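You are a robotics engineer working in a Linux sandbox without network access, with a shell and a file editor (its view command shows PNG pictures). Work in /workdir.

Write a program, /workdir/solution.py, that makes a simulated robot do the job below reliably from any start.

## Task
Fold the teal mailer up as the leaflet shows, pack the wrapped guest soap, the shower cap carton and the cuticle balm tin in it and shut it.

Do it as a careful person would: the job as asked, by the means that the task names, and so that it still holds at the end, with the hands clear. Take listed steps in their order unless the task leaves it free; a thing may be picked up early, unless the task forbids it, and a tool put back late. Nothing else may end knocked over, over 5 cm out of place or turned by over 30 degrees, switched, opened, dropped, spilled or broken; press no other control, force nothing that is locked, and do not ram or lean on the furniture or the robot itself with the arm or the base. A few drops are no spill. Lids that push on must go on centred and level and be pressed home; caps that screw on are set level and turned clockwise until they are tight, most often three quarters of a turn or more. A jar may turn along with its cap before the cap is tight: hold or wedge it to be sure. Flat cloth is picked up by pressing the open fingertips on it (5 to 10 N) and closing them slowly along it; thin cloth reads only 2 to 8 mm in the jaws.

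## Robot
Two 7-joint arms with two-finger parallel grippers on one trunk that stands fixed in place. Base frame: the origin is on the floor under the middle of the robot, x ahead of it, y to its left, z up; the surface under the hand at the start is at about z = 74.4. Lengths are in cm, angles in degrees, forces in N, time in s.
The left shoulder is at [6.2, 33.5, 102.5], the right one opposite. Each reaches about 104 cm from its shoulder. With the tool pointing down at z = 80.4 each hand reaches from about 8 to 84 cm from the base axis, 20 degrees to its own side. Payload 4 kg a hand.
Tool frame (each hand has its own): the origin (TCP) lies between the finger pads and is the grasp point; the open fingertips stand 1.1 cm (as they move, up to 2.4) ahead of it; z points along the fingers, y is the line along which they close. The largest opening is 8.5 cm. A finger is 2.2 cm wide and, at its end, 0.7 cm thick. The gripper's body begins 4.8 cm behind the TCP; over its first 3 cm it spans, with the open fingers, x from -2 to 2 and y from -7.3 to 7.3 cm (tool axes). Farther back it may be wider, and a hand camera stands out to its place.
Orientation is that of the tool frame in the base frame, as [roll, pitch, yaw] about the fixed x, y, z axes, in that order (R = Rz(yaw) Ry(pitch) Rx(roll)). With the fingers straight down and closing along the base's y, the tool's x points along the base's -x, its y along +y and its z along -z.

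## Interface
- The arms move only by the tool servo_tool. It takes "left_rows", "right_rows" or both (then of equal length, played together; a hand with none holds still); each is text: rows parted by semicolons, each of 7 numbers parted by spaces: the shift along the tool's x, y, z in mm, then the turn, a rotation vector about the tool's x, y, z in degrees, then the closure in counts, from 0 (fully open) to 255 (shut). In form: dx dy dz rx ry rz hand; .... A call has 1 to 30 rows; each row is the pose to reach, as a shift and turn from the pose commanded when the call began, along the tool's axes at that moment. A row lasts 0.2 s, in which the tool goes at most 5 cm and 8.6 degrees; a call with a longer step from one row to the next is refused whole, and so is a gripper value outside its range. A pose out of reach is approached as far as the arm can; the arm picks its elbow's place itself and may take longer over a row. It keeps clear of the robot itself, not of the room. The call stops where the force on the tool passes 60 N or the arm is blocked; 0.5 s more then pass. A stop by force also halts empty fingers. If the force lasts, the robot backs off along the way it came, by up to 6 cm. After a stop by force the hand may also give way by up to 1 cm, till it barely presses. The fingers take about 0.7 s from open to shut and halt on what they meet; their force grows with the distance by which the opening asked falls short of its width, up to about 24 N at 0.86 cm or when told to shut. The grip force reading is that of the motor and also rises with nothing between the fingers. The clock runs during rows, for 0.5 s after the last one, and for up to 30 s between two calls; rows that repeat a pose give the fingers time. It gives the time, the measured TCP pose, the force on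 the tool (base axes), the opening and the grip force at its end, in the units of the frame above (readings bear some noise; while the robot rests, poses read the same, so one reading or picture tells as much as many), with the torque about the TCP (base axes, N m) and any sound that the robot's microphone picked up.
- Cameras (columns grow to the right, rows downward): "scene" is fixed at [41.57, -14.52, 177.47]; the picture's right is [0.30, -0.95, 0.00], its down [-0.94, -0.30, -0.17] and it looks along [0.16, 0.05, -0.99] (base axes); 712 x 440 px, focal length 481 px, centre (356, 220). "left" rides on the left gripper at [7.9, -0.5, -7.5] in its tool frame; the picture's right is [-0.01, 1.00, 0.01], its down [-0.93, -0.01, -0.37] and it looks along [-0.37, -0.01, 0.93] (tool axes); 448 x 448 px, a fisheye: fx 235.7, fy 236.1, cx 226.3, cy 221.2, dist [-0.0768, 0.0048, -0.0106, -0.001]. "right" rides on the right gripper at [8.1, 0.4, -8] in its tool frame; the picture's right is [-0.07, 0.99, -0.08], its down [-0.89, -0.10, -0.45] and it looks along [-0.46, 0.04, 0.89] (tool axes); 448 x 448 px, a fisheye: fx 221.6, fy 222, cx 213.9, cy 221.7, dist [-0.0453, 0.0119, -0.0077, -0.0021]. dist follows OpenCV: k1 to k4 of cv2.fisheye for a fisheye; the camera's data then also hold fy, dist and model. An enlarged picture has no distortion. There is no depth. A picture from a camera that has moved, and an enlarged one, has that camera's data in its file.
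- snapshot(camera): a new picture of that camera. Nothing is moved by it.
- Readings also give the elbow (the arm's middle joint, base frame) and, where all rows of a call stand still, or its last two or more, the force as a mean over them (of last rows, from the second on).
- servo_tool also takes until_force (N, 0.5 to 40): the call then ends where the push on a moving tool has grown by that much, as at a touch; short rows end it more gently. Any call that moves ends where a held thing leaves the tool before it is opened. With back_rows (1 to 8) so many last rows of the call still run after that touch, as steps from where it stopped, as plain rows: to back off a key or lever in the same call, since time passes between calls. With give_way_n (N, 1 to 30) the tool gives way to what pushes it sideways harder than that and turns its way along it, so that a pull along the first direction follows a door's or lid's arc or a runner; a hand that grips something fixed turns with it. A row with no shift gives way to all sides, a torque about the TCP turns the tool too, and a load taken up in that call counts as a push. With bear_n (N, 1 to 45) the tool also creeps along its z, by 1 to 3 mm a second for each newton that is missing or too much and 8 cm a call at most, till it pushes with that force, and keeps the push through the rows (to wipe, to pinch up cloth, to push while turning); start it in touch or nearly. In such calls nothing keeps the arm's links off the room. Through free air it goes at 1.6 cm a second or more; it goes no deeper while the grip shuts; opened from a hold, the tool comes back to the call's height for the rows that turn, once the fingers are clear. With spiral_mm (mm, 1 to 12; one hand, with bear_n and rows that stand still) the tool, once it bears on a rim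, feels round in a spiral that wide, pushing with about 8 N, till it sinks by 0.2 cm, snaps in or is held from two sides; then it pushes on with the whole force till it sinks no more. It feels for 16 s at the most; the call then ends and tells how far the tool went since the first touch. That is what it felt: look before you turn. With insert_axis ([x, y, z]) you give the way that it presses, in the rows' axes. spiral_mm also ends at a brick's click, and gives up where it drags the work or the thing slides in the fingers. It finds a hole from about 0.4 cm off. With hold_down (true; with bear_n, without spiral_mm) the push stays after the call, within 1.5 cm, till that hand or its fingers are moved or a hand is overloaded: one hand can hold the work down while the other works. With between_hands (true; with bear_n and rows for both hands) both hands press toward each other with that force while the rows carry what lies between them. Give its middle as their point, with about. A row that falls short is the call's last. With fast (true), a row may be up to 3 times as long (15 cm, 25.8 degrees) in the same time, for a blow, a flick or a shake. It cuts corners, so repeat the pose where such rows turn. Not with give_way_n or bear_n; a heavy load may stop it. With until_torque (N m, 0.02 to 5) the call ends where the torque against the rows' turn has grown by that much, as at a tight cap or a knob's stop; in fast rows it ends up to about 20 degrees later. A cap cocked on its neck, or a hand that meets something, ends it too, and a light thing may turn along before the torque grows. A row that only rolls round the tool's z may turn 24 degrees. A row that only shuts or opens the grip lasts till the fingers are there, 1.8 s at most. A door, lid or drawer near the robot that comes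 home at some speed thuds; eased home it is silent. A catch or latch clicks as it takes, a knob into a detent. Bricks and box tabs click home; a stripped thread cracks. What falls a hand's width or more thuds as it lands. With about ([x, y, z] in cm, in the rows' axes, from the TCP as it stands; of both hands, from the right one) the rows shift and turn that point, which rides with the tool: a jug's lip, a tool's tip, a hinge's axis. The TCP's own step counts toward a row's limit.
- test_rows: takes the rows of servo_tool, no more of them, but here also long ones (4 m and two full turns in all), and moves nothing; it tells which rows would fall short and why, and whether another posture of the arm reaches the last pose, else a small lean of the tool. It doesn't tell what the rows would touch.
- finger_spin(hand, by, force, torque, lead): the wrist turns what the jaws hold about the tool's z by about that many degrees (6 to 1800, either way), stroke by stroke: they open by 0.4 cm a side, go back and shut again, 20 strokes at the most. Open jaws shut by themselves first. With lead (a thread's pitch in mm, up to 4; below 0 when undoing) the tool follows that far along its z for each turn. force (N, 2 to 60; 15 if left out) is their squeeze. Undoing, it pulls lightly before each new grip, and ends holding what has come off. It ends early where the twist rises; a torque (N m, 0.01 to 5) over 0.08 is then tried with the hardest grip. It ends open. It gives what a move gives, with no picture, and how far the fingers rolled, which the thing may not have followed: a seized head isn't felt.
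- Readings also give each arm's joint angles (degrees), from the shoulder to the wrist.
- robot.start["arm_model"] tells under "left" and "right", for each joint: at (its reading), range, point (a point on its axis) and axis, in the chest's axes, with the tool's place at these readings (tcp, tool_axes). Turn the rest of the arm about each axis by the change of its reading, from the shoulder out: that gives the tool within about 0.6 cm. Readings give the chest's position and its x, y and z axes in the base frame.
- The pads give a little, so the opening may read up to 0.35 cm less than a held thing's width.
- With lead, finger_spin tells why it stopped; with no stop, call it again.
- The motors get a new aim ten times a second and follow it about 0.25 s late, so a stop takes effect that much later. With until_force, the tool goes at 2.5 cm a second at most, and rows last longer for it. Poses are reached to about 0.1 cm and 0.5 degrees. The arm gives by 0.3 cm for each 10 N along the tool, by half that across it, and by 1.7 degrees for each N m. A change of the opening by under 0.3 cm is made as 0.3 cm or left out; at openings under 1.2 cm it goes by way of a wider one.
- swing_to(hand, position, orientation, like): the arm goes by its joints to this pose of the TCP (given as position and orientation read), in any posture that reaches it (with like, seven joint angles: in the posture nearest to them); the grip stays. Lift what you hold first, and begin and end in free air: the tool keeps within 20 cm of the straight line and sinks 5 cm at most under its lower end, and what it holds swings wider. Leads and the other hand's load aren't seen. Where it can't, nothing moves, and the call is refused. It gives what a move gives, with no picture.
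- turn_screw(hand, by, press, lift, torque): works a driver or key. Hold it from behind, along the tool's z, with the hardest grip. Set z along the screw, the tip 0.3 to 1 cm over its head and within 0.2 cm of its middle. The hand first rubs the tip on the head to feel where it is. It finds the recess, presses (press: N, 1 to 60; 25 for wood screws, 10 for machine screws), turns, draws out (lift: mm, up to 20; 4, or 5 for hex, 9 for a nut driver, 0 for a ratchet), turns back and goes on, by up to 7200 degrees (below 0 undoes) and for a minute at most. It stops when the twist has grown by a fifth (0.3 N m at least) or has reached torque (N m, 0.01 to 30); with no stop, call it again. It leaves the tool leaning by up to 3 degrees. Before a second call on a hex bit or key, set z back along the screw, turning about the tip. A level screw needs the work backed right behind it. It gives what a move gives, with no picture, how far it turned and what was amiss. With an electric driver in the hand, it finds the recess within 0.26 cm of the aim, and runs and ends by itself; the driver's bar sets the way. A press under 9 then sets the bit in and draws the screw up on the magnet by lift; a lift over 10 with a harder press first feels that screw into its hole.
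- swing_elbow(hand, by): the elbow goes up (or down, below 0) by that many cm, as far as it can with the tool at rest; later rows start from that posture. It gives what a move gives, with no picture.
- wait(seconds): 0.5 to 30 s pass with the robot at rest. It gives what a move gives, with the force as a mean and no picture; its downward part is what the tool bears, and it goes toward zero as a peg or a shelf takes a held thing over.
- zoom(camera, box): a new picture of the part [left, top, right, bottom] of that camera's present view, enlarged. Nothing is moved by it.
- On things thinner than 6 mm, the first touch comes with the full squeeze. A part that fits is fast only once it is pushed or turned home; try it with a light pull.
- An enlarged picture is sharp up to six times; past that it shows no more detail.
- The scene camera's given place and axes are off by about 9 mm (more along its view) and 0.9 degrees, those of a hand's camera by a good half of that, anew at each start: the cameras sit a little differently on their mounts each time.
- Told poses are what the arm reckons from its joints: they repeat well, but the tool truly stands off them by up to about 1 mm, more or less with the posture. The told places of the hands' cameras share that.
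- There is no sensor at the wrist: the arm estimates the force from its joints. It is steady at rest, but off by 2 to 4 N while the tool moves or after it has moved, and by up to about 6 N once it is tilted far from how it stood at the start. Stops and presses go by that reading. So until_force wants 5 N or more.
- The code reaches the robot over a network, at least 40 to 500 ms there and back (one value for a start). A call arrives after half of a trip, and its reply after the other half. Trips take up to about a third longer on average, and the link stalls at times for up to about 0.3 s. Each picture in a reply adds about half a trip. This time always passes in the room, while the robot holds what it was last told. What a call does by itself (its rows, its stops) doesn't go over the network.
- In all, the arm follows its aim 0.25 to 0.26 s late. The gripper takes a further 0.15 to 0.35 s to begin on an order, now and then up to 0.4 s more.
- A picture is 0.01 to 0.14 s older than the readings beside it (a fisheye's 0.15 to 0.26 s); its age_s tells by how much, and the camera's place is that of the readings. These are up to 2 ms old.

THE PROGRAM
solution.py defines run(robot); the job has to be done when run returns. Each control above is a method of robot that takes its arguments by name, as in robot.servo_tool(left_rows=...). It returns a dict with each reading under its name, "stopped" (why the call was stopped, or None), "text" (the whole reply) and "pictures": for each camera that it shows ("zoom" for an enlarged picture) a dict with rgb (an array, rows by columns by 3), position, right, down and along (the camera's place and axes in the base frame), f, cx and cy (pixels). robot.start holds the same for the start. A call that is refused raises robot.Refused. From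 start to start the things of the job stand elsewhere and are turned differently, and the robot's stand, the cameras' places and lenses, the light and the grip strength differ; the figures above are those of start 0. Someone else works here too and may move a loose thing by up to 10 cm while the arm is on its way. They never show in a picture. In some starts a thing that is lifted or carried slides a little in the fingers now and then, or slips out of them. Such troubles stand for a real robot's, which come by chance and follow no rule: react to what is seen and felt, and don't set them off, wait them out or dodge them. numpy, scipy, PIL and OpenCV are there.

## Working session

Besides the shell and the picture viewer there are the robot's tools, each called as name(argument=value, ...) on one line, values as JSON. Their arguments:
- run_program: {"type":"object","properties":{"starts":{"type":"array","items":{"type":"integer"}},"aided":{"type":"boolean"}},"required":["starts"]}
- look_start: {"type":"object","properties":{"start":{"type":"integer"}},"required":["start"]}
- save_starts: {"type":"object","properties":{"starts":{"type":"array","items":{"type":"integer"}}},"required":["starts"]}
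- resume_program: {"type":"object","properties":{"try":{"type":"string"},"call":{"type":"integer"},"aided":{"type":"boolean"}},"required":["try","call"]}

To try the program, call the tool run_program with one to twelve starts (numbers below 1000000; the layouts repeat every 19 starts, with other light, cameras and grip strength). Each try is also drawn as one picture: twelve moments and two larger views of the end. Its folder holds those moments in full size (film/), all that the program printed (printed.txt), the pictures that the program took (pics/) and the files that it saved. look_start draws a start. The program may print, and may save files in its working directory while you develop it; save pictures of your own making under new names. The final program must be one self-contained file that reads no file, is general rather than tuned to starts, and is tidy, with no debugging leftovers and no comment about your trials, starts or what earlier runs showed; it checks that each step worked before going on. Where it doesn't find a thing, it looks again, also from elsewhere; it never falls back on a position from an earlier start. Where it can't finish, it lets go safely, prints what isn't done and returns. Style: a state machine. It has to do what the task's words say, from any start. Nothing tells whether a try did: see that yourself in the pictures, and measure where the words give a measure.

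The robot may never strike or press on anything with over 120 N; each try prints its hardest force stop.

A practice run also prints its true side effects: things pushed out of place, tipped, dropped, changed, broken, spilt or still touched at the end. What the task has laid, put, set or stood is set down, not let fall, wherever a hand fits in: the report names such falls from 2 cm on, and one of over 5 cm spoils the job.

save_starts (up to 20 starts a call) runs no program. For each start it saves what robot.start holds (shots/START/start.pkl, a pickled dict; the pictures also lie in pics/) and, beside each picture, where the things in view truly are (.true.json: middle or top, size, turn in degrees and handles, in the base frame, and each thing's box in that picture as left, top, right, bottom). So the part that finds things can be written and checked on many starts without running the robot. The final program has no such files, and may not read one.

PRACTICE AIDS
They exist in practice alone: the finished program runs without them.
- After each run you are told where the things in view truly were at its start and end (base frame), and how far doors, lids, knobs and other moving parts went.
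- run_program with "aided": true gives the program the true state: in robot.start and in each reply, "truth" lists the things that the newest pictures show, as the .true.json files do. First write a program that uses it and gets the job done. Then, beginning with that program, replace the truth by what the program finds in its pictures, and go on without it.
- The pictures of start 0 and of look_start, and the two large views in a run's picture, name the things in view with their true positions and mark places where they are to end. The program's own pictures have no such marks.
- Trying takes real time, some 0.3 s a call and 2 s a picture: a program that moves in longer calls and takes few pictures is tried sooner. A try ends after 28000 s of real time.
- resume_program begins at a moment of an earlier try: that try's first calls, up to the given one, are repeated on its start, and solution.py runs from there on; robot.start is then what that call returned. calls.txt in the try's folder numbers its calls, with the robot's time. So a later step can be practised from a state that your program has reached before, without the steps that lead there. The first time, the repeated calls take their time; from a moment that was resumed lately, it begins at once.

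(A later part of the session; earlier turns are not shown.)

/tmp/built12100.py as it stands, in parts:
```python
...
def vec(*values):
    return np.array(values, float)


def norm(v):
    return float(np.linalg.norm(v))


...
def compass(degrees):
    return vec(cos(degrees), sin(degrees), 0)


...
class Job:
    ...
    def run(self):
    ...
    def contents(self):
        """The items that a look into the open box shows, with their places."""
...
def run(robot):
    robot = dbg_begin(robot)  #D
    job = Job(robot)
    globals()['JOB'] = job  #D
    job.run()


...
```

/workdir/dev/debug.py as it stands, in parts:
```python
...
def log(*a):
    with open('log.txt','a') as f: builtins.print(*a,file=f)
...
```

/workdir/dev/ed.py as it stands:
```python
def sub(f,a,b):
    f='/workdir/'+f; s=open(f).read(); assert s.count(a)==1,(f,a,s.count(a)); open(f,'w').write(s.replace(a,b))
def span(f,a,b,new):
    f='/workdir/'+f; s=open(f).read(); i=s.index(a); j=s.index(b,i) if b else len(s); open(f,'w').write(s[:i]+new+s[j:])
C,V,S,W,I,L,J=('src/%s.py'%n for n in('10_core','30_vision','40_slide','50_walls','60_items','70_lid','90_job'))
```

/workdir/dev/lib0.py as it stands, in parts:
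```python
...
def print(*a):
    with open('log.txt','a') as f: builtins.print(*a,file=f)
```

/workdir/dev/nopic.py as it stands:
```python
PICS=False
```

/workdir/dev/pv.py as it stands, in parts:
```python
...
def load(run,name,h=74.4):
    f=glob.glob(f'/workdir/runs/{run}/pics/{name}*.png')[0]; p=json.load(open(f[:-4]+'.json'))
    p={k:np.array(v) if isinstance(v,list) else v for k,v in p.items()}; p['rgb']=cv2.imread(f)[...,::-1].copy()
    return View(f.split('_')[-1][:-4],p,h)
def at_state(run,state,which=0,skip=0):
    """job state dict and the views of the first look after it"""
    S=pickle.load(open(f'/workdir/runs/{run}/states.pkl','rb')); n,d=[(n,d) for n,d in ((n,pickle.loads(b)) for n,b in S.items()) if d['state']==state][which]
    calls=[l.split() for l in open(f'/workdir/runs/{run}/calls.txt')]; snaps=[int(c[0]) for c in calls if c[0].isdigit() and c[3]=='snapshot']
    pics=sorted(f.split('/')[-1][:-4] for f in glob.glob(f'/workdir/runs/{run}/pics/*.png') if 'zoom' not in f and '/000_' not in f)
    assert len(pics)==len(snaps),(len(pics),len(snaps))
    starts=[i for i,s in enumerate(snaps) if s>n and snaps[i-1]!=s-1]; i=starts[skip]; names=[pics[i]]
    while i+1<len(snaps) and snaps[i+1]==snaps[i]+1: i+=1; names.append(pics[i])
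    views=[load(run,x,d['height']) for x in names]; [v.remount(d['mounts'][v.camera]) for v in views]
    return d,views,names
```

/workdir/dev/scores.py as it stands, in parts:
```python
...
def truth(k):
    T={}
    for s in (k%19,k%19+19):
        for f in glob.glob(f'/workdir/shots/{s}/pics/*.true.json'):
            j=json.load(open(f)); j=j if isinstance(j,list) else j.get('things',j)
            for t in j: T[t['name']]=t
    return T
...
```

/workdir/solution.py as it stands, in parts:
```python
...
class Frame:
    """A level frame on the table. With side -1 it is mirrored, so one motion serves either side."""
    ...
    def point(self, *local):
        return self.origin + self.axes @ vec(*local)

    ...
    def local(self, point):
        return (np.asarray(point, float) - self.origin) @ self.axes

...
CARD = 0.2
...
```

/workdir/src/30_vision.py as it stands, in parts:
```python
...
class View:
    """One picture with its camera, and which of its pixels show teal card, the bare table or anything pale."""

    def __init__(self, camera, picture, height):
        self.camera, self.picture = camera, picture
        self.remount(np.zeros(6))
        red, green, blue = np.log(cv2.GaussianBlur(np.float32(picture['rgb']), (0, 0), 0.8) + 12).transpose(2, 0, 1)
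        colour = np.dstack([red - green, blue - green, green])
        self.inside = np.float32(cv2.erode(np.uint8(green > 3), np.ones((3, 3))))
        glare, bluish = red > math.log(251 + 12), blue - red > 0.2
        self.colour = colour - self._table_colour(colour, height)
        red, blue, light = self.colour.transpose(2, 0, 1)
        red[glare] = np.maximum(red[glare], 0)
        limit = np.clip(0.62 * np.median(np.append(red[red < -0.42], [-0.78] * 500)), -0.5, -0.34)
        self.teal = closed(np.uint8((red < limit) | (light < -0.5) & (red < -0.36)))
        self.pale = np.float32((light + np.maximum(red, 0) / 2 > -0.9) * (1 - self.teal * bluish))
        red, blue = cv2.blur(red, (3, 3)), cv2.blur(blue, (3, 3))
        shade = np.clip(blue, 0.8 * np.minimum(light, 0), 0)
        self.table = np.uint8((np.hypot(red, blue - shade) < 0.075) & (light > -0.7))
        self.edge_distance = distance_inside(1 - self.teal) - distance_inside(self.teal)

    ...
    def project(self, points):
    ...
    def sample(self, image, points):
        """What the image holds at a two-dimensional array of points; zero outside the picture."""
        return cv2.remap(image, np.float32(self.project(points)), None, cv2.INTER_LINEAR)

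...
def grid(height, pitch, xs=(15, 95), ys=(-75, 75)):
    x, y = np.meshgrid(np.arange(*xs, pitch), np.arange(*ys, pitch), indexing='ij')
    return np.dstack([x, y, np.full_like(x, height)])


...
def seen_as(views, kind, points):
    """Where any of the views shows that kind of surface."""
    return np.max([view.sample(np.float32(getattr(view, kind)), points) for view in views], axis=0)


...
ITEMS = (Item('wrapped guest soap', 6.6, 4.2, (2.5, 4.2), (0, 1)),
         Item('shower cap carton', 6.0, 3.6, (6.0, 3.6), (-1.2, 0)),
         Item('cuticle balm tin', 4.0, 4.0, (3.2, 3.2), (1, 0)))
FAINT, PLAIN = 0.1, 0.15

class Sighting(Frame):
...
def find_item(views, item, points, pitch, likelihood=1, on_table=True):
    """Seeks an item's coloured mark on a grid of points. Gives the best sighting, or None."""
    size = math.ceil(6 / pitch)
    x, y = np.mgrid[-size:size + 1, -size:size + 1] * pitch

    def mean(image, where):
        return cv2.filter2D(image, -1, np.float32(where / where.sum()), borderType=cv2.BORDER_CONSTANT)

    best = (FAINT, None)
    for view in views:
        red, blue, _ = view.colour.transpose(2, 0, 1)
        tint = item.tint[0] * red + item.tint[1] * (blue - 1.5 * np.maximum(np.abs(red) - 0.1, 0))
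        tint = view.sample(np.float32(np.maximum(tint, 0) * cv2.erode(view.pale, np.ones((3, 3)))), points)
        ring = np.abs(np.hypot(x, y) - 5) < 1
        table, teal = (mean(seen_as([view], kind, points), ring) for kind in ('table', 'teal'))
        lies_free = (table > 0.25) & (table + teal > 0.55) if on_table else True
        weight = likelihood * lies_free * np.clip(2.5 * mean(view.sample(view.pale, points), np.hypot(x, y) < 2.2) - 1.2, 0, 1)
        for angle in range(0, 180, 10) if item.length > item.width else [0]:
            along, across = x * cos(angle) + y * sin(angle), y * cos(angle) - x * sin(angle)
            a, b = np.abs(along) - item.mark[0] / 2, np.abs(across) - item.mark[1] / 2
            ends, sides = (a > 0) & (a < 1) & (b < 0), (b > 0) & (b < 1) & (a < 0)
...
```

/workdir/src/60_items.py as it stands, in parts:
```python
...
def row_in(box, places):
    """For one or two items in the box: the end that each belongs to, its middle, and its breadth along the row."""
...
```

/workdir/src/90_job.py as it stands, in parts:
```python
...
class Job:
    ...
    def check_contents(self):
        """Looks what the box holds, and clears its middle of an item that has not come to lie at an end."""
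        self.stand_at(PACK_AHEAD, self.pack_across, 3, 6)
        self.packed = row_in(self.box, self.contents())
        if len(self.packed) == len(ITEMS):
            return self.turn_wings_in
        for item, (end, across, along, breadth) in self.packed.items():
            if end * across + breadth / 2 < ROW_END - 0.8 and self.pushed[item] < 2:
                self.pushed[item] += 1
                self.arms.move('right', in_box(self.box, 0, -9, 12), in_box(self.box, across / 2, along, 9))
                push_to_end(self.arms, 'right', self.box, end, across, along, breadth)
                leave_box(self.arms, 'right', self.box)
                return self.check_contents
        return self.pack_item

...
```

```bash
cd /workdir; grep "item cuticle" runs/057_start49/log.txt | head -4 | cut -c14- | tr '\n' ';'; echo; python3 - <<'EOF'
import glob,re
# close-up sightings before each grip
import collections
S=collections.defaultdict(list)
for f in sorted(glob.glob('runs/05[57]*/log.txt')):
    L=[l for l in open(f) if not l.startswith('  !')]
    for i,l in enumerate(L):
        if l.startswith('gripped'):
            n=L[i-1].split()[1]
            m=re.search(r'score (\S+) err \[\s*(\S+)\s+(\S+)\s*\] (\S+)',L[i-1]); S[n].append((float(m[1]),round((float(m[2])**2+float(m[3])**2)**.5,1),abs(float(m[4])),f[5:16]))
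for n,s in S.items(): print(n,len(s),'low',sorted(s)[:3],'err',sorted(s,key=lambda x:-x[1])[:2],'ang',max(x[2] for x in s))
for f in sorted(glob.glob('runs/05[57]*/log.txt')):
    for l in open(f):
        if l.startswith('shut'): print(f[14:16],' '.join(re.findall(r' l=\d+|(?:wra|sho|cut)\[[^]]*\]',l)),end=' | ')
EOF
```

```text
e none 0.10;e none 0.10;e none 0.10;e none 0.10;
cuticle 36 low [(0.41, 0.2, 68.0, '055_start46'), (0.41, 0.4, 87.0, '057_start51'), (0.41, 0.7, 76.0, '057_start56')] err [(0.41, 0.7, 76.0, '057_start56'), (0.46, 0.6, 11.0, '055_start41')] ang 89.0
shower 38 low [(0.21, 0.3, 0.0, '055_start39'), (0.22, 0.4, 1.0, '055_start36'), (0.22, 0.6, 1.0, '055_start36')] err [(0.22, 0.6, 1.0, '055_start36'), (0.33, 0.6, 0.0, '057_start51')] ang 1.0
wrapped 39 low [(0.22, 0.5, 0.0, '055_start36'), (0.23, 0.4, 1.0, '055_start36'), (0.23, 0.6, 1.0, '055_start36')] err [(0.29, 0.7, 0.0, '057_start51'), (0.24, 0.6, 1.0, '055_start36')] ang 2.0
36  l=90 wra[ 6.3 -0.6 1.1] sho[-5.6 -0.8 1.1] cut[ 0.3 -0.8 1. ] | 38  l=88 wra[ 6.1 -0.3 1.1] sho[-5.5 -0.5 1.1] cut[ 0.1 -0.5 1.1] | 39  l=88 wra[ 5.6 -0.1 1.2] sho[-6. -0.4 1.1] cut[-0.3 -0.5 1.2] | 40  l=89 wra[ 5.8 -0.3 1.1] sho[-5.9 -0.3 1.1] cut[-0.2 -0.4 1.1] | 41  l=90 wra[ 6.1 -0.3 1.1] sho[-5.8 -0.4 1.1] cut[ 0.1 -0.4 1.1] | 42  l=91 wra[ 5.8 -0.5 1. ] sho[-5.6 -0.8 1.1] cut[-0.1 -0.7 1.1] | 43  l=89 wra[ 5.5 -0.2 1.1] sho[-6.1 -0.5 1.1] cut[-0.5 -0.4 1.2] | 44  l=88 wra[ 5.7 -0.1 1. ] sho[-5.8 -0.5 1.1] cut[-0.2 -0.5 1. ] | 45  l=89 wra[ 6. -0.6 1. ] sho[-5.9 -0.4 1. ] cut[-0.1 -0.5 1. ] | 46  l=90 wra[5.8 0.2 1.1] sho[-6. 0.3 1.1] cut[-0.3 0.3 1.1] | 47  l=89 wra[ 6.1 -1. 1.1] sho[-5.5 -0.4 1.1] cut[ 0.1 -0.9 1.1] | 48  l=88 wra[ 5.5 -0.6 1.1] sho[-6.1 -0.6 1.1] cut[-0.4 -0.6 1.1] | 50  l=90 wra[ 5.8 -0.6 1.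 ] sho[-5.9 -0.8 1.1] cut[-0.3 -1.1 1.1] | 51  l=89 wra[ 5.9 -0.8 1.2] sho[-5.8 -0.8 1.1] cut[-0.2 -0.6 1.1] | 52  l=89 wra[ 5.7 -0.3 1.1] sho[-6.1 -0.7 1.1] cut[-0.1 -0.6 1. ] | 53  l=89 wra[ 6.1 -0.3 1.2] sho[-5.6 -0.6 1.2] cut[-0. -0.4 1.1] | 54  l=90 wra[ 5.6 -0.2 1. ] sho[-6.2 -0.2 1.1] cut[-0.4 -0.1 1.1] | 55  l=88 wra[ 5.9 -0.8 1.1] sho[-5.7 -0.1 1.1] cut[-0.1 -0.6 1. ] | 56  l=88 wra[ 5.9 -0.1 1.2] sho[-5.9 -0.5 1.2] cut[-0.3 -1.1 1.2] | 
```

```bash
cd /workdir; grep "item cuticle" runs/057_start49/log.txt | cut -c14- | sort | uniq -c | head -5; python3 - <<'EOF'
import sys; sys.path.insert(0,'dev')
from pv import *
o=[]
np.set_printoptions(precision=2)
for n in ('034_scene','041_left','051_left','061_left'):
    v=load('057_start49',n,73.6); x,y=np.int32(v.project(vec(44.4,49.1,75.3))); print(n,x,y)
    if 0<=x<v.colour.shape[1] and 0<=y<440: print(v.colour[y,x],v.picture['rgb'][y,x],v.pale[y,x])
    im=v.picture['rgb'][...,::-1].copy(); im[(v.table>0)&(np.indices(v.table.shape).sum(0)%4==0)]=(255,0,0); cv2.circle(im,(x,y),22,(0,0,255),1); o.append(cv2.resize(im,None,fx=300/im.shape[0],fy=300/im.shape[0],interpolation=cv2.INTER_AREA))
cv2.imwrite('dev/v.png',np.hstack(o))
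EOF
```

```text
      1 e [44.6 49. ] -37 score 0.17 err [ 0.2 -0.1] -81
      1 e [44.6 49.4] -40 score 0.21 err [0.2 0.3] -84
      1 e [44.6 49.4] 35 score 0.20 err [0.2 0.3] -9
     87 e none 0.10
034_scene 276 294
[ 0.23  0.36 -0.17] [255 173 196] 1.0
041_left 193 218
[ 0.15  0.3  -0.09] [205 150 159] 1.0
051_left 103 163
[ 0.14  0.33 -0.  ] [215 161 169] 1.0
061_left 102 244
[ 0.15  0.34 -0.02] [199 144 152] 1.0
```

View /workdir/dev/v.png

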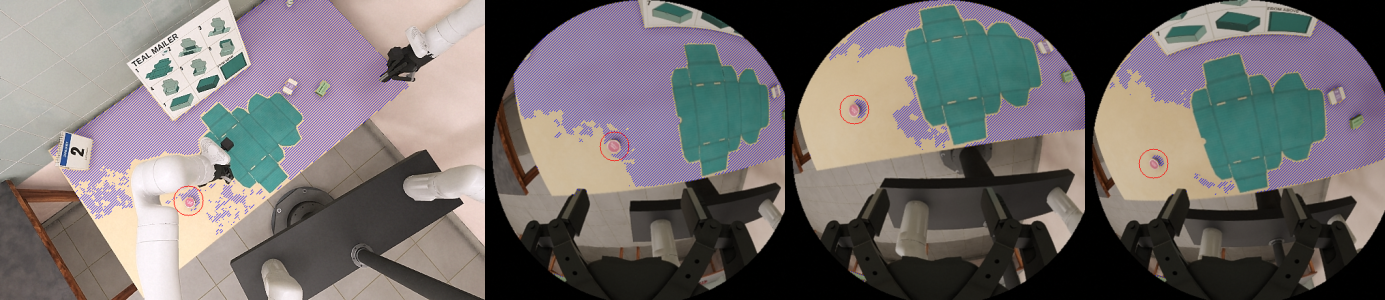

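```bash
cd /workdir; grep -n "'table'\|\.table\b" src/30_vision.py src/60_items.py | cut -c1-150; grep -A22 "^def find_table" src/30_vision.py; cat > /tmp/c.py <<'EOF'
import sys; sys.path.insert(0,'/workdir/dev')
from pv import *
from scores import truth
from multiprocessing import Pool
import os
def one(run):
    k=int(run.split('start')[1]); T=truth(k)
    try: d,views,names=at_state(run,'make_room',0,0)
    except Exception as e: return None
    o=[]
    for v in views:
      for it in ITEMS:
        c=np.array(T[it.name]['centre']); pts=np.array([[vec(c[0],c[1],d['height']+1.7)+5*compass(a) for a in range(0,360,6)]])
        if v.sample(v.inside,pts).min()<1: continue
        col=v.sample(v.colour,pts)[0]; m=np.median(col,0)
        if (np.abs(col-m).max(1)<.1).mean()<.6: continue
        o.append((k,v.camera[0],*m,v.sample(np.float32(v.table),pts).mean()))
    return o
runs={r.split('start')[1]:r for r in [os.path.basename(os.path.dirname(f)) for f in sorted(glob.glob('/workdir/runs/0[45]*/states.pkl'))]}
A=[x for o in Pool(2).map(one,runs.values()) if o for x in o]
B=np.array([a[2:] for a in A]); np.set_printoptions(precision=2); print(len(B))
for i in np.argsort(B[:,3])[:26]: print(*A[i][:2],B[i],end='; ')
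EOF
python3 /tmp/c.py
```

```text
src/30_vision.py:23:        self.table = np.uint8((np.hypot(red, blue - shade) < 0.075) & (light > -0.7))
src/30_vision.py:152:        area = sum(np.sum(view.drawn(polygons) * (view.teal * 1.1 - view.table - 0.1)) * view.pixel_size(box.origin) ** 2
src/30_vision.py:172:            top = cv2.blur(seen_as([view], 'table', strip) * (colour[..., 2] > -0.35), (1, 5))
src/30_vision.py:216:        table, teal = (mean(seen_as([view], kind, points), ring) for kind in ('table', 'teal'))
src/60_items.py:171:    bare = (seen_as(views, 'table', points) + seen_as(views, 'teal', points) > 0.5) | (distance(place.origin) < 5.5)
def find_table(views, height):
    """A frame on the table's near edge, straight ahead of the robot, with x into the table."""
    yaws, strength = range(-25, 26), []
    for yaw in yaws:
        strip = grid(height, 0.5, (16, 56), (-50, 50)) @ rotation(Z * yaw).T
        steps = []
        for view in views:
            colour = cv2.blur(view.sample(np.float32(view.colour), strip), (5, 3))
            top = cv2.blur(seen_as([view], 'table', strip) * (colour[..., 2] > -0.35), (1, 5))
            step = np.minimum(np.linalg.norm((colour[3:-2] - colour[:-5]) * (2, 2, 1), axis=2), 0.3)
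            steps.append(step * top[5:] * seen_as([view], 'inside', strip)[:-5])
        strength.append(np.mean(steps, axis=(0, 2)))
    strength = np.array(strength)
    innermost = np.flatnonzero(strength.max(0) > 0.75 * strength.max())[-1]
    strength[:, :max(0, innermost - 3)] = 0
    yaw, place = np.unravel_index(strength.argmax(), strength.shape)
    DBG['edge'] = strength.max()  #D
    if strength.max() < 0.025:
        raise Setback("the table's edge is not in sight")
    return Frame(((16.75 + 0.5 * place) / cos(yaws[yaw]), 0, height), yaws[yaw])


Item = namedtuple('Item', 'name length width mark tint')
277
10 s [0.01 0.18 0.12 0.  ]; 18 s [-0.08  0.24  0.05  0.  ]; 54 s [-0.09  0.15  0.13  0.05]; 49 s [-0.04  0.07  0.16  0.06]; 56 r [ 0.   -0.12 -0.    0.18]; 56 r [ 0.    0.11 -0.    0.26]; 36 s [ 0.   -0.06  0.    0.58]; 21 s [-0.01  0.02  0.02  0.68]; 33 r [ 0.   -0.   -0.02  0.7 ]; 36 s [0.   0.04 0.   0.71]; 53 s [ 0.03 -0.03 -0.06  0.73]; 10 s [ 0.01 -0.06 -0.12  0.74]; 41 s [ 0.03 -0.05 -0.21  0.76]; 52 r [-0.02  0.02  0.03  0.77]; 15 s [ 0.02 -0.02 -0.16  0.79]; 52 r [-0.   -0.   -0.03  0.79]; 20 s [ 0.02 -0.05 -0.2   0.8 ]; 53 s [ 0.03 -0.02 -0.06  0.81]; 31 r [ 0.01 -0.02 -0.12  0.81]; 14 r [ 0.01 -0.02 -0.04  0.81]; 1 s [ 0.02 -0.12 -0.18  0.81]; 33 r [ 0.03 -0.   -0.31  0.82]; 14 s [ 0.01 -0.03 -0.1   0.82]; 49 r [-0.01  0.03 -0.01  0.83]; 44 r [ 0.   -0.01 -0.03  0.84]; 55 l [-0.01  0.01  0.01  0.84]; 
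```

```bash
cd /workdir/dev; python3 - <<'EOF'
from ed import *
sub(V,'''        self.edge_distance =''','''        self.sheen = np.uint8((np.hypot(red / 0.14, (blue - 0.08) / 0.24) < 1) & (light > -0.25))
        self.edge_distance =''')
sub(V,'''        table, teal = (mean(seen_as([view], kind, points), ring) for kind in ('table', 'teal'))
        lies_free = (table > 0.25) & (table + teal > 0.55) if on_table else True
''','''        table, sheen, teal = (mean(seen_as([view], kind, points), ring) for kind in ('table', 'sheen', 'teal'))
        lies_free = np.where((table > 0.25) & (table + teal > 0.55) | (not on_table), 1, 0.85 * (sheen > 0.7))
''')
sub(V,'show teal card, the bare table or anything pale.','show teal card, anything pale, the table or its sheen.')
EOF
./SC > /tmp/new.txt; ./SC 's/0.85 \* (sheen/0 * (sheen/' > /tmp/old.txt; diff /tmp/old.txt /tmp/new.txt | grep '^[<>]' | sed 's/_start/ /' | cut -c1-110; cd ..;  python3 - <<'EOF'
import sys; sys.path.insert(0,'dev')
from pv import *
for n in ('034_scene','041_left','051_left','061_left'):
    v=load('057_start49',n,73.6); f=find_item([v],ITEMS[2],grid(75.3,.4),.4); print(f and (f.origin,f.score))
EOF
```

```text
< 053 20 | 24  1 21 F0.07 | 19 18 13 F0.07 | 45  1 40 F0.04
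> 053 20 | 24  1 21 F0.07 | 19 18 13 F0.11[ 84. -11.] | 45  1 40 F0.04
< 053 32 | 22 17 23 F0.12[ 33. -12.] | 20 16 19 F0.07 | 38 50 19 F0.02
> 053 32 | 22 17 23 F0.12[ 33. -12.] | 20 16 19 F0.09[78. 21.] | 38 50 19 F0.02
< 053 35 |  1  1 21 F0.04 | 20 18 12 F0.10[81. -7.] | 43  1  3 F0.02
> 053 35 |  1  1 21 F0.04 | 20 18 12 F0.12[82. -8.] | 43  1  3 F0.02
< 054 21 | 20  1 28 F0.05 |  9 24 17 F0.09[90. 27.] | 40  1 44 F0.02
< 054 22 | 25  1 31 F0.08[ 88. -58.] | 19 20 14 F0.09[83.  9.] | 37  1 45 F0.03
> 054 21 | 20  1 28 F0.05 |  9 24 17 F0.10[89. 20.] | 40  1 44 F0.02
> 054 22 | 25  1 31 F0.08[ 88. -58.] | 19 20 14 F0.13[82.  2.] | 37  1 45 F0.03
< 054 36 | 12 13 17 F0.13[47. 34.] | 15  9 16 F0.06 | 25 11  3 F0.09[85. 68.]
< 055 36 | 12 13 17 F0.13[47. 34.] | 15  9 16 F0.06 | 25 12  3 F0.08
< 055 38 | 25  1 23 F0.09[ 86. -36.] |  5  1 13 F0.09[89.  1.] | 33 36  1 F0.02
< 055 39 | 20 10 21 F0.06 | 16 19 12 F0.09[88. -4.] |  1  1 47 F0.04
< 055 40 |  1  7 28 F0.10[89.  1.] | 21 20 13 F0.08 | 46  1 42 F0.02
< 055 41 |  8  1 27 F0.07 | 21 27 10 F0.08[82.  7.] | 11  1 38 F0.10[76. 63.]
< 055 42 |  4 18  1 F0.09[87. 59.] | 26 13 25 F0.10[86. 59.] | 43 19 33 F0.01
> 054 36 | 12 13 17 F0.13[47. 34.] | 15  9 16 F0.10[83. 21.] | 25 11  3 F0.09[85. 68.]
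> 055 36 | 12 13 17 F0.13[47. 34.] | 15  9 16 F0.10[83. 21.] | 25 12  3 F0.08
> 055 38 | 25  1 23 F0.09[ 86. -36.] |  5  1 13 F0.10[88. -5.] | 33 36  1 F0.03
> 055 39 | 20 10 21 F0.06 | 16 19 12 F0.10[ 87. -40.] |  1  1 47 F0.04
> 055 40 |  5  7 28 F0.10[89.  1.] | 21 20 13 F0.10[89. 18.] | 46  1 42 F0.02
> 055 41 |  8  1 27 F0.07 | 21 27 10 F0.11[82.  2.] | 11  1 38 F0.10[76. 63.]
> 055 42 |  4 18  1 F0.09[87. 59.] | 26 13 25 F0.11[85. 15.] | 43 19 33 F0.01
< 055 46 | 24  3  1 F0.05 | 24  7 20 F0.08 | 35 32 24 F0.09[87. 45.]
< 057 46 | 24  5  1 F0.05 | 22  7 19 F0.07 | 36 32 23 F0.08[87. 46.]
< 057 47 | 22 15 10 F0.07 | 16 13 20 F0.08 | 37 32 24 F0.04
> 055 46 | 24  3  1 F0.05 | 24  7 20 F0.10[ 75. -24.] | 35 32 24 F0.09[87. 45.]
> 057 46 | 24  5  1 F0.05 | 22  7 19 F0.10[ 75. -24.] | 36 32 23 F0.08[87. 46.]
> 057 47 | 22 15 10 F0.07 | 16 13 20 F0.11[84. 19.] | 37 32 24 F0.04
< 057 49 | 20 18 25 F0.09[85. -0.] | 21 16 29 F0.08[81. 38.] |  1  1  1 F0.02
< 057 50 |  6  1 28 F0.06 | 20 19 15 F0.08 | 52 16 55 F0.04
> 057 49 | 20 18 25 F0.09[85. -0.] | 21 16 29 F0.08[81. 38.] | 19  1  1 F0.02
> 057 50 |  6  1 28 F0.06 | 20 19 15 F0.10[83. 12.] | 52 16 55 F0.04
< 057 52 | 23  1 23 F0.09[44. 24.] | 23 13 28 F0.10[79.  2.] | 28  1  1 F0.05
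> 057 52 | 23  1 23 F0.09[44. 24.] | 23 13 28 F0.12[ 87. -23.] | 28  1  1 F0.05
< 057 54 |  1  9 28 F0.07 | 24 24 16 F0.10[83. -1.] | 52  1  2 F0.02
< 057 55 | 23 15 26 F0.14[47. 34.] |  6 13 26 F0.07 | 25 15  4 F0.03
< 057 56 | 20 23  1 F0.06 |  1 17  2 F0.03 | 46  1 22 F0.03
> 057 54 |  1  9 28 F0.07 | 24 24 16 F0.11[81. -9.] | 52  1  2 F0.02
> 057 55 | 23 15 26 F0.14[47. 34.] |  6 13 26 F0.10[83. 20.] | 25 15  4 F0.03
> 057 56 | 20 23  2 F0.06 |  1 17  2 F0.03 | 46  1 22 F0.03
(array([43.8, 49. , 75.3]), np.float64(0.1782883711159229))
(array([44.2, 49.4, 75.3]), np.float64(0.17609742134809495))
(array([44.2, 49.4, 75.3]), np.float64(0.16025767996907234))
(array([44.2, 49.4, 75.3]), np.float64(0.16773070096969603))
```

```bash
cd /workdir; cat > /tmp/c.py <<'EOF'
import sys; sys.path.insert(0,'/workdir/dev')
from pv import *
from scores import truth
from multiprocessing import Pool
import os
def one(run):
    k=int(run.split('start')[1]); T=truth(k)
    try: d,views,names=at_state(run,'make_room',0,0)
    except Exception as e: return None
    o=[]
    for v in views:
      for n in (0,2):
        c=np.array(T[ITEMS[n].name]['centre']); P=grid(d['height']+1.7,.2,(c[0]-9,c[0]+9),(c[1]-9,c[1]+9)); near=np.linalg.norm((P-c)[...,:2],axis=2)<1.8
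        f=find_item([v],ITEMS[n],P,.2,near,False)
        if not f: continue
        g=find_item([v],ITEMS[2-n],P,.2,near,False)
        col=v.sample(v.colour,P)[np.linalg.norm(P-f.origin,axis=2)<1]; m=np.median(col,0)
        o.append((k,v.camera[0],n,m[0],m[1],f.score,g.score if g else 0))
    return o
runs={r.split('start')[1]:r for r in [os.path.basename(os.path.dirname(f)) for f in sorted(glob.glob('/workdir/runs/0[45]*/states.pkl'))]}
A=[x for o in Pool(2).map(one,runs.values()) if o for x in o]
B=np.array([a[2:] for a in A]); np.set_printoptions(precision=2)
for n in (0,2):
    b=B[B[:,0]==n]; print(n,len(b)); print(np.percentile(np.c_[b[:,1:],b[:,1]/b[:,2]],(0,5,50,95,100),axis=0).T)
for i in np.argsort(B[:,3]-B[:,4])[:6]: print(*A[i][:2],B[i],end='; ')
EOF
python3 /tmp/c.py
```

```text
0 92
[[-0.11 -0.04  0.02  0.07  0.09]
 [ 0.23  0.27  0.37  0.48  0.55]
 [ 0.11  0.13  0.24  0.29  0.31]
 [ 0.    0.    0.    0.    0.  ]
 [-0.49 -0.12  0.07  0.19  0.24]]
2 103
[[0.1  0.18 0.39 0.5  0.55]
 [0.05 0.15 0.25 0.38 0.46]
 [0.11 0.14 0.34 0.47 0.51]
 [0.   0.   0.   0.   0.14]
 [0.39 0.75 1.43 2.34 7.31]]
36 l [2.   0.1  0.23 0.11 0.13]; 55 l [2.   0.13 0.27 0.14 0.14]; 9 r [2.   0.17 0.3  0.16 0.12]; 47 r [0.   0.03 0.29 0.11 0.  ]; 51 l [ 0.   -0.01  0.25  0.12  0.  ]; 0 l [2.   0.11 0.3  0.12 0.  ]; 
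```

```bash
cd /workdir/dev; python3 - <<'EOF'
from ed import *
span(V,"Item = namedtuple(","FAINT, PLAIN",'''def violet(red, blue):
    return np.minimum(blue + 1.5 * np.minimum(red + 0.1, 0), 2.1 * blue - 5 * red)


def green(red, _):
    return -1.2 * red


def pink(red, blue):
    return np.maximum(red, np.minimum(blue, 5 * red - 1.4 * blue))


Item = namedtuple('Item', 'name length width mark tint')
ITEM_HEIGHT = 1.7
ITEMS = (Item('wrapped guest soap', 6.6, 4.2, (2.5, 4.2), violet),
         Item('shower cap carton', 6.0, 3.6, (6.0, 3.6), green),
         Item('cuticle balm tin', 4.0, 4.0, (3.2, 3.2), pink))
''')
sub(V,'''        red, blue, _ = view.colour.transpose(2, 0, 1)
        tint = item.tint[0] * red + item.tint[1] * (blue - 1.5 * np.maximum(np.abs(red) - 0.1, 0))
''','''        tint = item.tint(view.colour[..., 0], view.colour[..., 1])
''')
EOF
sed -i 's/^def green(red, _)/def mint(red, _)/; s/(6.0, 3.6), green)/(6.0, 3.6), mint)/' ../src/30_vision.py
./B nopic.py; cd ..; python3 /tmp/c.py; echo; cat > dev/inbox.py <<'EOF'
import sys; sys.path.insert(0,'/workdir/dev')
from pv import *
import solution,os,re
solution.FAINT=.001
from multiprocessing import Pool
def one(run):
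    o=[]; S=pickle.load(open(f'/workdir/runs/{run}/states.pkl','rb')); D=[pickle.loads(b) for b in S.values()]
    idx=[i for i,d in enumerate(D) if d['state']=='check_contents'][:6]
    for w,i in enumerate(idx):
        for skip in range(4):
            d,views,names=at_state(run,'check_contents',w,skip)
            if len(views)==1: break
        if i+1==len(D): break
        box=Frame(*D[i+1]['box']); x,y,z=box.point(0,0,CARD+ITEM_HEIGHT)
        points=grid(z,.2,(x-12,x+12),(y-14,y+14)); within=np.all(np.abs(box.local(points))[...,:2]<(8,4.5),axis=2)
        for n,it in enumerate(ITEMS):
            f=find_item(views,it,points,.2,within,False); o.append((n,it.name in D[i+1]['packed'],round(float(f.score),2) if f else 0,run[:3]+run[9:],names[0][:-6]))
    return o
runs=[os.path.basename(os.path.dirname(f)) for f in sorted(glob.glob('/workdir/runs/05[457]*/states.pkl')+glob.glob('/workdir/runs/0[6]*/states.pkl'))]
A=[x for o in Pool(2).map(one,runs) for x in o]
for n in range(3):
    print(n,'in',sorted(a[2:] for a in A if a[0]==n and a[1])[:3],'out',sorted(a[2:] for a in A if a[0]==n and not a[1])[-3:])
EOF
python3 dev/inbox.py; dev/SC > /tmp/new2.txt; python3 - <<'EOF'
import re,numpy as np
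for f in ('/tmp/new.txt','/tmp/new2.txt'):
    R=[[(max(map(int,p.split()[:3])),int(re.search(r'F0\.(\d+)',p)[1])) for p in l.split('|')[1:]] for l in open(f)]
    R=np.array(R); print([ (np.sort(R[:,i,0])[:5].tolist(),np.sort(R[:,i,1])[-4:].tolist()) for i in range(3)])
EOF
```

```text
0 93
[[-0.11 -0.04  0.02  0.07  0.08]
 [ 0.23  0.26  0.37  0.48  0.55]
 [ 0.1   0.12  0.24  0.3   0.31]
 [ 0.    0.    0.    0.    0.  ]
 [-0.49 -0.12  0.07  0.19  0.22]]
2 103
[[0.1  0.18 0.39 0.5  0.55]
 [0.05 0.15 0.25 0.38 0.46]
 [0.14 0.17 0.34 0.47 0.51]
 [0.   0.   0.   0.   0.  ]
 [0.39 0.75 1.44 2.34 7.31]]
39 l [0.   0.02 0.23 0.1  0.  ]; 47 r [0.   0.03 0.29 0.11 0.  ]; 51 l [ 0.   -0.01  0.25  0.12  0.  ]; 48 s [0.   0.08 0.36 0.12 0.  ]; 0 s [0.   0.07 0.35 0.12 0.  ]; 36 s [0.   0.04 0.26 0.13 0.  ]; 
0 in [(0, '05749', '1292'), (0, '05749', '306'), (0.01, '05749', '234')] out [(0, '05754', '266'), (0, '05755', '306'), (0, '05756', '285')]
1 in [(0.26, '05436', '723'), (0.26, '05436', '785'), (0.26, '05536', '487')] out [(0.05, '05544', '349'), (0.05, '05545', '311'), (0.06, '05427', '332')]
2 in [(0.26, '05543', '469'), (0.29, '05756', '405'), (0.3, '05435', '379')] out [(0.04, '05748', '352'), (0.04, '05755', '347'), (0.05, '05755', '388')]
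[([16, 17, 17, 18, 21], [13, 13, 13, 14]), ([3, 13, 16, 16, 17], [12, 12, 13, 13]), ([19, 25, 25, 25, 28], [9, 9, 10, 13])]
[([12, 16, 17, 18, 18], [10, 12, 13, 13]), ([3, 13, 16, 16, 17], [12, 12, 13, 13]), ([24, 26, 26, 27, 29], [9, 9, 10, 13])]
```

```bash
cd /workdir; cat > /tmp/d.py <<'EOF'
import sys; sys.path.insert(0,'/workdir/dev')
from pv import *
import solution,os,re
from multiprocessing import Pool
old=[ITEMS[0]._replace(tint=lambda r,b:b-1.5*np.maximum(np.abs(r)-.1,0)),0,ITEMS[2]._replace(tint=lambda r,b:r)]
def one(run):
    o=[]; S=pickle.load(open(f'/workdir/runs/{run}/states.pkl','rb')); D=[pickle.loads(b) for b in S.values()]
    idx=[i for i,d in enumerate(D) if d['state']=='check_contents'][:6]
    for w,i in list(enumerate(idx))[-3:]:
        for skip in range(4):
            d,views,names=at_state(run,'check_contents',w,skip)
            if len(views)==1: break
        if i+1==len(D): break
        box=Frame(*D[i+1]['box']); x,y,z=box.point(0,0,CARD+ITEM_HEIGHT); v=views[0]
        P=grid(z,.2,(x-12,x+12),(y-14,y+14)); within=np.all(np.abs(box.local(P))[...,:2]<(8,4.5),axis=2)
        r,g,b=np.log(cv2.GaussianBlur(np.float32(v.picture['rgb']),(0,0),.8)+12).transpose(2,0,1); ref=(np.dstack([r-g,b-g,g])-v.colour)[0,0]
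        for n in (0,2):
            f=find_item(views,old[n],P,.2,within,False)
            if f: o.append((int(run[9:]),n,*np.median(v.sample(v.colour,P)[np.linalg.norm(P-f.origin,axis=2)<1],0)[:2],*ref))
    return o
runs=[os.path.basename(os.path.dirname(f)) for f in sorted(glob.glob('/workdir/runs/05[3457]*/states.pkl'))]
B=np.array([x for o in Pool(2).map(one,runs) for x in o]); np.set_printoptions(precision=2)
for n in (0,2):
    b=B[B[:,1]==n]; b=np.c_[b,b[:,2]/b[:,3]]; print(np.percentile(b[:,2:],(0,5,50,95,100),axis=0).T); print(b[np.argsort(b[:,-1]*(n-1))[:5]])
EOF
python3 /tmp/d.py
```

```text
[[-0.05 -0.04  0.01  0.07  0.07]
 [ 0.29  0.33  0.4   0.51  0.56]
 [ 0.    0.01  0.08  0.16  0.18]
 [-0.33 -0.33 -0.2  -0.12 -0.1 ]
 [ 4.79  4.95  5.21  5.46  5.59]
 [-0.12 -0.1   0.03  0.16  0.17]]
[[36.    0.    0.07  0.38  0.02 -0.18  5.45  0.17]
 [36.    0.    0.06  0.37  0.02 -0.18  5.43  0.17]
 [36.    0.    0.06  0.39  0.02 -0.19  5.42  0.17]
 [36.    0.    0.06  0.39  0.02 -0.19  5.38  0.16]
 [36.    0.    0.06  0.35  0.02 -0.18  5.38  0.16]]
[[ 0.19  0.3   0.38  0.5   0.52]
 [ 0.13  0.14  0.27  0.37  0.37]
 [ 0.    0.01  0.08  0.16  0.18]
 [-0.33 -0.32 -0.21 -0.12 -0.11]
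 [ 4.86  4.92  5.19  5.43  5.59]
 [ 0.56  0.92  1.44  2.16  2.23]]
[[56.    2.    0.19  0.34  0.   -0.29  5.59  0.56]
 [18.    2.    0.34  0.37  0.18 -0.26  5.09  0.92]
 [38.    2.    0.32  0.34  0.11 -0.26  5.16  0.96]
 [22.    2.    0.39  0.37  0.12 -0.21  5.25  1.06]
 [48.    2.    0.31  0.29  0.05 -0.15  4.9   1.07]]
```

```bash
cd /workdir; sed -i "s/and '\/000_' not in f)/and '\/000_' not in f); pics.sort(key=lambda n:int(n.split('_')[0]))/" dev/pv.py; sed -i 's/2.1 \* blue - 5 \* red/2.5 * blue - 5 * red/' src/30_vision.py; dev/B nopic.py; python3 dev/inbox.py; dev/SC > /tmp/new2.txt; python3 - <<'EOF'
import re,numpy as np
for f in ('/tmp/new2.txt',):
    R=[[(max(map(int,p.split()[:3])),int(re.search(r'F0\.(\d+)',p)[1])) for p in l.split('|')[1:]] for l in open(f)]
    R=np.array(R); print([ (np.sort(R[:,i,0])[:5].tolist(),np.sort(R[:,i,1])[-4:].tolist()) for i in range(3)])
EOF
```

```text
0 in [(0.26, '05435', '342'), (0.26, '05435', '379'), (0.26, '05756', '327')] out [(0, '05754', '266'), (0, '05755', '306'), (0, '05756', '285')]
1 in [(0.26, '05436', '723'), (0.26, '05436', '785'), (0.26, '05536', '487')] out [(0.06, '05749', '639'), (0.06, '05749', '701'), (0.06, '05749', '763')]
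2 in [(0.26, '05543', '469'), (0.29, '05756', '405'), (0.3, '05435', '379')] out [(0.04, '05748', '352'), (0.04, '05755', '347'), (0.05, '05755', '388')]
[([16, 17, 17, 18, 20], [10, 12, 13, 13]), ([3, 13, 16, 16, 17], [12, 12, 13, 13]), ([24, 26, 26, 27, 29], [9, 9, 10, 13])]
```

```bash
cd /workdir/dev; python3 - <<'EOF'
from ed import *
sub(J,'self.packed = row_in(self.box, self.contents())','self.packed.update(row_in(self.box, self.contents()))')
EOF
./B nopic.py
```

```text
(no output)
```

run_program(starts=[49,57,58,59,60,61,62,63,64,65,66,67], aided=true)

```text
start 49: the program ran to its end; ended at 797 s after 442 calls; force stops 0; side effects: none; picture: runs/058_start49/film.png
truly, at the start (base frame, cm): teal mailer middle [54.1, 19.3, 73.7], turned -167.0 degrees; wrapped guest soap middle [67.3, -11.0, 74.4], turned 120.0 degrees; teal mailer inside top [54.2, 18.9, 73.8], turned -167.0 degrees; shower cap carton middle [59.7, -22.9, 74.4], turned -63.0 degrees; cuticle balm tin middle [44.4, 49.1, 74.5], turned -136.0 degrees; teal mailer front wall middle [52.2, 27.6, 73.7], turned to 0.0 degrees (shut 90.0, open 0.0); teal mailer left front ear middle [63.7, 30.1, 73.7], turned to -0.0 degrees (shut 90.0, open 0.0); teal mailer right front ear middle [40.7, 24.8, 73.7], turned to -0.0 degrees (shut 90.0, open 0.0); teal mailer left outer wall middle [66.3, 22.2, 73.7], turned to -0.0 degrees (shut 90.0, open 0.0); teal mailer right lid wing middle [47.4, 0.2, 73.7], turned to 0.0 degrees (shut 90.0, open 0.0); teal mailer left wall top middle [69.4, 22.9, 73.7], turned to 0.0 degrees (shut 90.0, open 0.0); teal mailer right outer wall middle [42.0, 16.5, 73.7], turned to -0.0 degrees (shut 90.0, open 0.0); teal mailer tuck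 flap middle [59.8, -5.0, 73.7], turned to -0.0 degrees (shut 90.0, open 0.0); teal mailer left inner wall middle [72.4, 23.6, 73.7], turned to 0.0 degrees (shut 90.0, open 0.0); teal mailer right wall top middle [38.9, 15.8, 73.7], turned to 0.0 degrees (shut 90.0, open 0.0); teal mailer lid middle [58.0, 2.9, 73.7], turned to -0.0 degrees (shut 90.0, open 0.0)
truly, at the end (base frame, cm): teal mailer inside top [57.8, -0.3, 73.8], turned -91.0 degrees; teal mailer right wall top middle [57.2, -9.7, 79.5], turned to 88.0 degrees (shut 90.0, open 0.0); teal mailer left wall top middle [57.5, 9.0, 79.5], turned to 87.9 degrees (shut 90.0, open 0.0); teal mailer right lid wing middle [57.1, -9.1, 77.2], turned to 88.3 degrees (shut 90.0, open 0.0); teal mailer right outer wall middle [57.2, -9.9, 76.6], turned to 89.6 degrees (shut 90.0, open 0.0); teal mailer right inner wall middle [57.2, -9.4, 76.6], turned to 91.9 degrees (shut 90.0, open 0.0); teal mailer left outer wall middle [57.5, 9.3, 76.6], turned to 89.6 degrees (shut 90.0, open 0.0); teal mailer left lid wing middle [57.3, 8.5, 77.2], turned to 88.3 degrees (shut 90.0, open 0.0); teal mailer left inner wall middle [57.5, 8.8, 76.6], turned to 92.0 degrees (shut 90.0, open 0.0); teal mailer lid middle [57.4, -0.3, 79.4], turned to 89.8 degrees (shut 90.0, open 0.0); teal mailer tuck flap middle [51.9, -0.3, 76.7], turned to 89.8 degrees (shut 90.0, open 0.0); teal mailer front wall middle [51.7, -0.3, 76.5], turned to 89.1 degrees (shut 90.0, open 0.0); teal mailer back wall middle [62.9, -0.4, 76.6], turned to 91.3 degrees (shut 90.0, open 0.0)
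truly, parts that move: teal mailer front wall turns from 90 (shut) to 0 (open) degrees: 0 at the start, -49.7 to 135.7 on the way, 89.1 at the end; teal mailer left front ear turns from 90 (shut) to 0 (open) degrees: -0 at the start, -0 to 172 on the way, 89.5 at the end; teal mailer right front ear turns from 90 (shut) to 0 (open) degrees: -0 at the start, -0 to 172 on the way, 89.5 at the end; teal mailer left outer wall turns from 90 (shut) to 0 (open) degrees: -0 at the start, -0.7 to 90.5 on the way, 89.6 at the end; teal mailer right lid wing turns from 90 (shut) to 0 (open) degrees: 0 at the start, -9.2 to 99.1 on the way, 88.3 at the end; teal mailer left wall top turns from 90 (shut) to 0 (open) degrees: 0 at the start, 0 to 99 on the way, 87.9 at the end; teal mailer right outer wall turns from 90 (shut) to 0 (open) degrees: -0 at the start, -0.6 to 90.4 on the way, 89.6 at the end; teal mailer tuck flap turns from 90 (shut) to 0 (open) degrees: -0 at the start, -0.1 to 114.6 on the way, 89.8 at the end
The mailer is folded, packed and shut.

start 57: the program ran to its end; ended at 899 s after 421 calls; force stops 0; side effects: none; picture: runs/058_start57/film.png
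truly, at the start (base frame, cm): teal mailer middle [50.8, -11.2, 74.5], turned -49.0 degrees; wrapped guest soap middle [58.1, -38.7, 75.2], turned 179.0 degrees; teal mailer inside top [51.1, -11.0, 74.6], turned -49.0 degrees; shower cap carton middle [45.4, -46.2, 75.2], turned 33.0 degrees; cuticle balm tin middle [72.4, 17.0, 75.2], turned -150.0 degrees; teal mailer left back ear middle [49.5, 3.2, 74.5], turned to 0.0 degrees (shut 90.0, open 0.0); teal mailer back wall middle [57.3, -5.7, 74.5], turned to -0.0 degrees (shut 90.0, open 0.0); teal mailer left lid wing middle [56.7, 8.2, 74.5], turned to 0.0 degrees (shut 90.0, open 0.0); teal mailer lid middle [63.7, -0.2, 74.5], turned to -0.0 degrees (shut 90.0, open 0.0); teal mailer left outer wall middle [42.7, -1.7, 74.5], turned to -0.0 degrees (shut 90.0, open 0.0); teal mailer left wall top middle [40.7, 0.6, 74.5], turned to -0.0 degrees (shut 90.0, open 0.0); teal mailer left inner wall middle [38.7, 3.0, 74.5], turned to -0.0 degrees (shut 90.0, open 0.0); teal mailer tuck flap middle [69.8, 5.0, 74.5], turned to -0.0 degrees (shut 90.0, open 0.0); teal mailer right front ear middle [52.2, -25.6, 74.5], turned to -0.0 degrees (shut 90.0, open 0.0); teal mailer right back ear middle [64.9, -14.8, 74.5], turned to 0.0 degrees (shut 90.0, open 0.0); teal mailer right lid wing middle [70.9, -8.4, 74.5], turned to 0.0 degrees (shut 90.0, open 0.0)
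truly, at the end (base frame, cm): teal mailer inside top [57.7, -0.2, 74.6], turned -90.0 degrees; teal mailer right wall top middle [57.3, -9.5, 80.3], turned to 87.8 degrees (shut 90.0, open 0.0); teal mailer left wall top middle [57.3, 9.2, 80.3], turned to 87.9 degrees (shut 90.0, open 0.0); teal mailer right outer wall middle [57.3, -9.8, 77.4], turned to 89.6 degrees (shut 90.0, open 0.0); teal mailer right lid wing middle [57.2, -9.0, 78.0], turned to 88.4 degrees (shut 90.0, open 0.0); teal mailer left outer wall middle [57.3, 9.4, 77.4], turned to 89.6 degrees (shut 90.0, open 0.0); teal mailer left lid wing middle [57.1, 8.7, 78.0], turned to 88.1 degrees (shut 90.0, open 0.0); teal mailer right inner wall middle [57.3, -9.3, 77.4], turned to 92.0 degrees (shut 90.0, open 0.0); teal mailer left inner wall middle [57.3, 9.0, 77.4], turned to 92.1 degrees (shut 90.0, open 0.0); teal mailer lid middle [57.3, -0.2, 80.2], turned to 89.7 degrees (shut 90.0, open 0.0); teal mailer tuck flap middle [51.9, -0.2, 77.5], turned to 89.9 degrees (shut 90.0, open 0.0); teal mailer front wall middle [51.7, -0.2, 77.3], turned to 89.1 degrees (shut 90.0, open 0.0); teal mailer back wall middle [62.8, -0.1, 77.4], turned to 91.2 degrees (shut 90.0, open 0.0)
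truly, parts that move: teal mailer left back ear turns from 90 (shut) to 0 (open) degrees: 0 at the start, 0 to 172 on the way, 89.5 at the end; teal mailer back wall turns from 90 (shut) to 0 (open) degrees: -0 at the start, -0.1 to 91.3 on the way, 91.2 at the end; teal mailer left lid wing turns from 90 (shut) to 0 (open) degrees: 0 at the start, -9.9 to 98 on the way, 88.1 at the end; teal mailer lid turns from 90 (shut) to 0 (open) degrees: -0 at the start, -4.9 to 89.7 on the way, 89.7 at the end; teal mailer left outer wall turns from 90 (shut) to 0 (open) degrees: -0 at the start, -0.6 to 90.4 on the way, 89.6 at the end; teal mailer left wall top turns from 90 (shut) to 0 (open) degrees: -0 at the start, -0 to 103.4 on the way, 87.9 at the end; teal mailer left inner wall turns from 90 (shut) to 0 (open) degrees: -0 at the start, -0 to 107.3 on the way, 92.1 at the end; teal mailer tuck flap turns from 90 (shut) to 0 (open) degrees: -0 at the start, -0.1 to 112.6 on the way, 89.9 at the end
The mailer is folded, packed and shut.

start 58: the program ran to its end; ended at 981 s after 472 calls; force stops 0; side effects: none; picture: runs/058_start58/film.png
truly, at the start (base frame, cm): teal mailer middle [52.4, -5.7, 73.8], turned 156.0 degrees; wrapped guest soap middle [32.3, -37.4, 74.6], turned -119.0 degrees; teal mailer inside top [52.3, -6.0, 73.9], turned 156.0 degrees; shower cap carton middle [67.2, 17.6, 74.5], turned 81.0 degrees; cuticle balm tin middle [52.2, -43.2, 74.6], turned -55.0 degrees; teal mailer right wall top middle [38.2, 0.7, 73.8], turned to -0.0 degrees (shut 90.0, open 0.0); teal mailer right inner wall middle [35.3, 1.9, 73.8], turned to -0.0 degrees (shut 90.0, open 0.0); teal mailer right outer wall middle [41.0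, -0.6, 73.8], turned to -0.0 degrees (shut 90.0, open 0.0); teal mailer right front ear middle [45.0, 6.7, 73.8], turned to -0.0 degrees (shut 90.0, open 0.0); teal mailer right back ear middle [38.3, -8.5, 73.8], turned to 0.0 degrees (shut 90.0, open 0.0); teal mailer tuck flap middle [42.3, -28.5, 73.8], turned to -0.0 degrees (shut 90.0, open 0.0); teal mailer front wall middle [55.9, 2.1, 73.8], turned to 0.0 degrees (shut 90.0, open 0.0); teal mailer right lid wing middle [35.5, -16.8, 73.8], turned to 0.0 degrees (shut 90.0, open 0.0); teal mailer left lid wing middle [55.5, -25.7, 73.8], turned to 0.0 degrees (shut 90.0, open 0.0); teal mailer back wall middle [49.0, -13.4, 73.8], turned to -0.0 degrees (shut 90.0, open 0.0); teal mailer lid middle [45.6, -21.1, 73.8], turned to -0.0 degrees (shut 90.0, open 0.0)
truly, at the end (base frame, cm): teal mailer middle [57.4, -0.1, 73.8], turned -89.0 degrees; wrapped guest soap middle [56.8, -5.8, 74.8], turned 0.0 degrees; teal mailer inside top [57.8, -0.1, 73.9], turned -89.0 degrees; teal mailer right wall top middle [57.6, -9.5, 79.6], turned to 87.5 degrees (shut 90.0, open 0.0); teal mailer left wall top middle [57.2, 9.2, 79.6], turned to 87.6 degrees (shut 90.0, open 0.0); teal mailer right front ear middle [54.4, -9.6, 76.6], turned to 89.5 degrees (shut 90.0, open 0.0); teal mailer right lid wing middle [57.4, -9.0, 77.4], turned to 88.1 degrees (shut 90.0, open 0.0); teal mailer left lid wing middle [57.0, 8.7, 77.4], turned to 88.3 degrees (shut 90.0, open 0.0); teal mailer right outer wall middle [57.6, -9.7, 76.7], turned to 89.6 degrees (shut 90.0, open 0.0); teal mailer left outer wall middle [57.2, 9.5, 76.7], turned to 89.6 degrees (shut 90.0, open 0.0); teal mailer right inner wall middle [57.6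, -9.3, 76.8], turned to 92.5 degrees (shut 90.0, open 0.0); teal mailer left inner wall middle [57.2, 9.0, 76.8], turned to 92.3 degrees (shut 90.0, open 0.0); teal mailer lid middle [57.4, -0.1, 79.6], turned to 88.5 degrees (shut 90.0, open 0.0); teal mailer tuck flap middle [51.9, -0.2, 77.0], turned to 91.1 degrees (shut 90.0, open 0.0); teal mailer front wall middle [51.8, -0.2, 76.7], turned to 89.1 degrees (shut 90.0, open 0.0); teal mailer back wall middle [62.9, 0.0, 76.7], turned to 91.3 degrees (shut 90.0, open 0.0)
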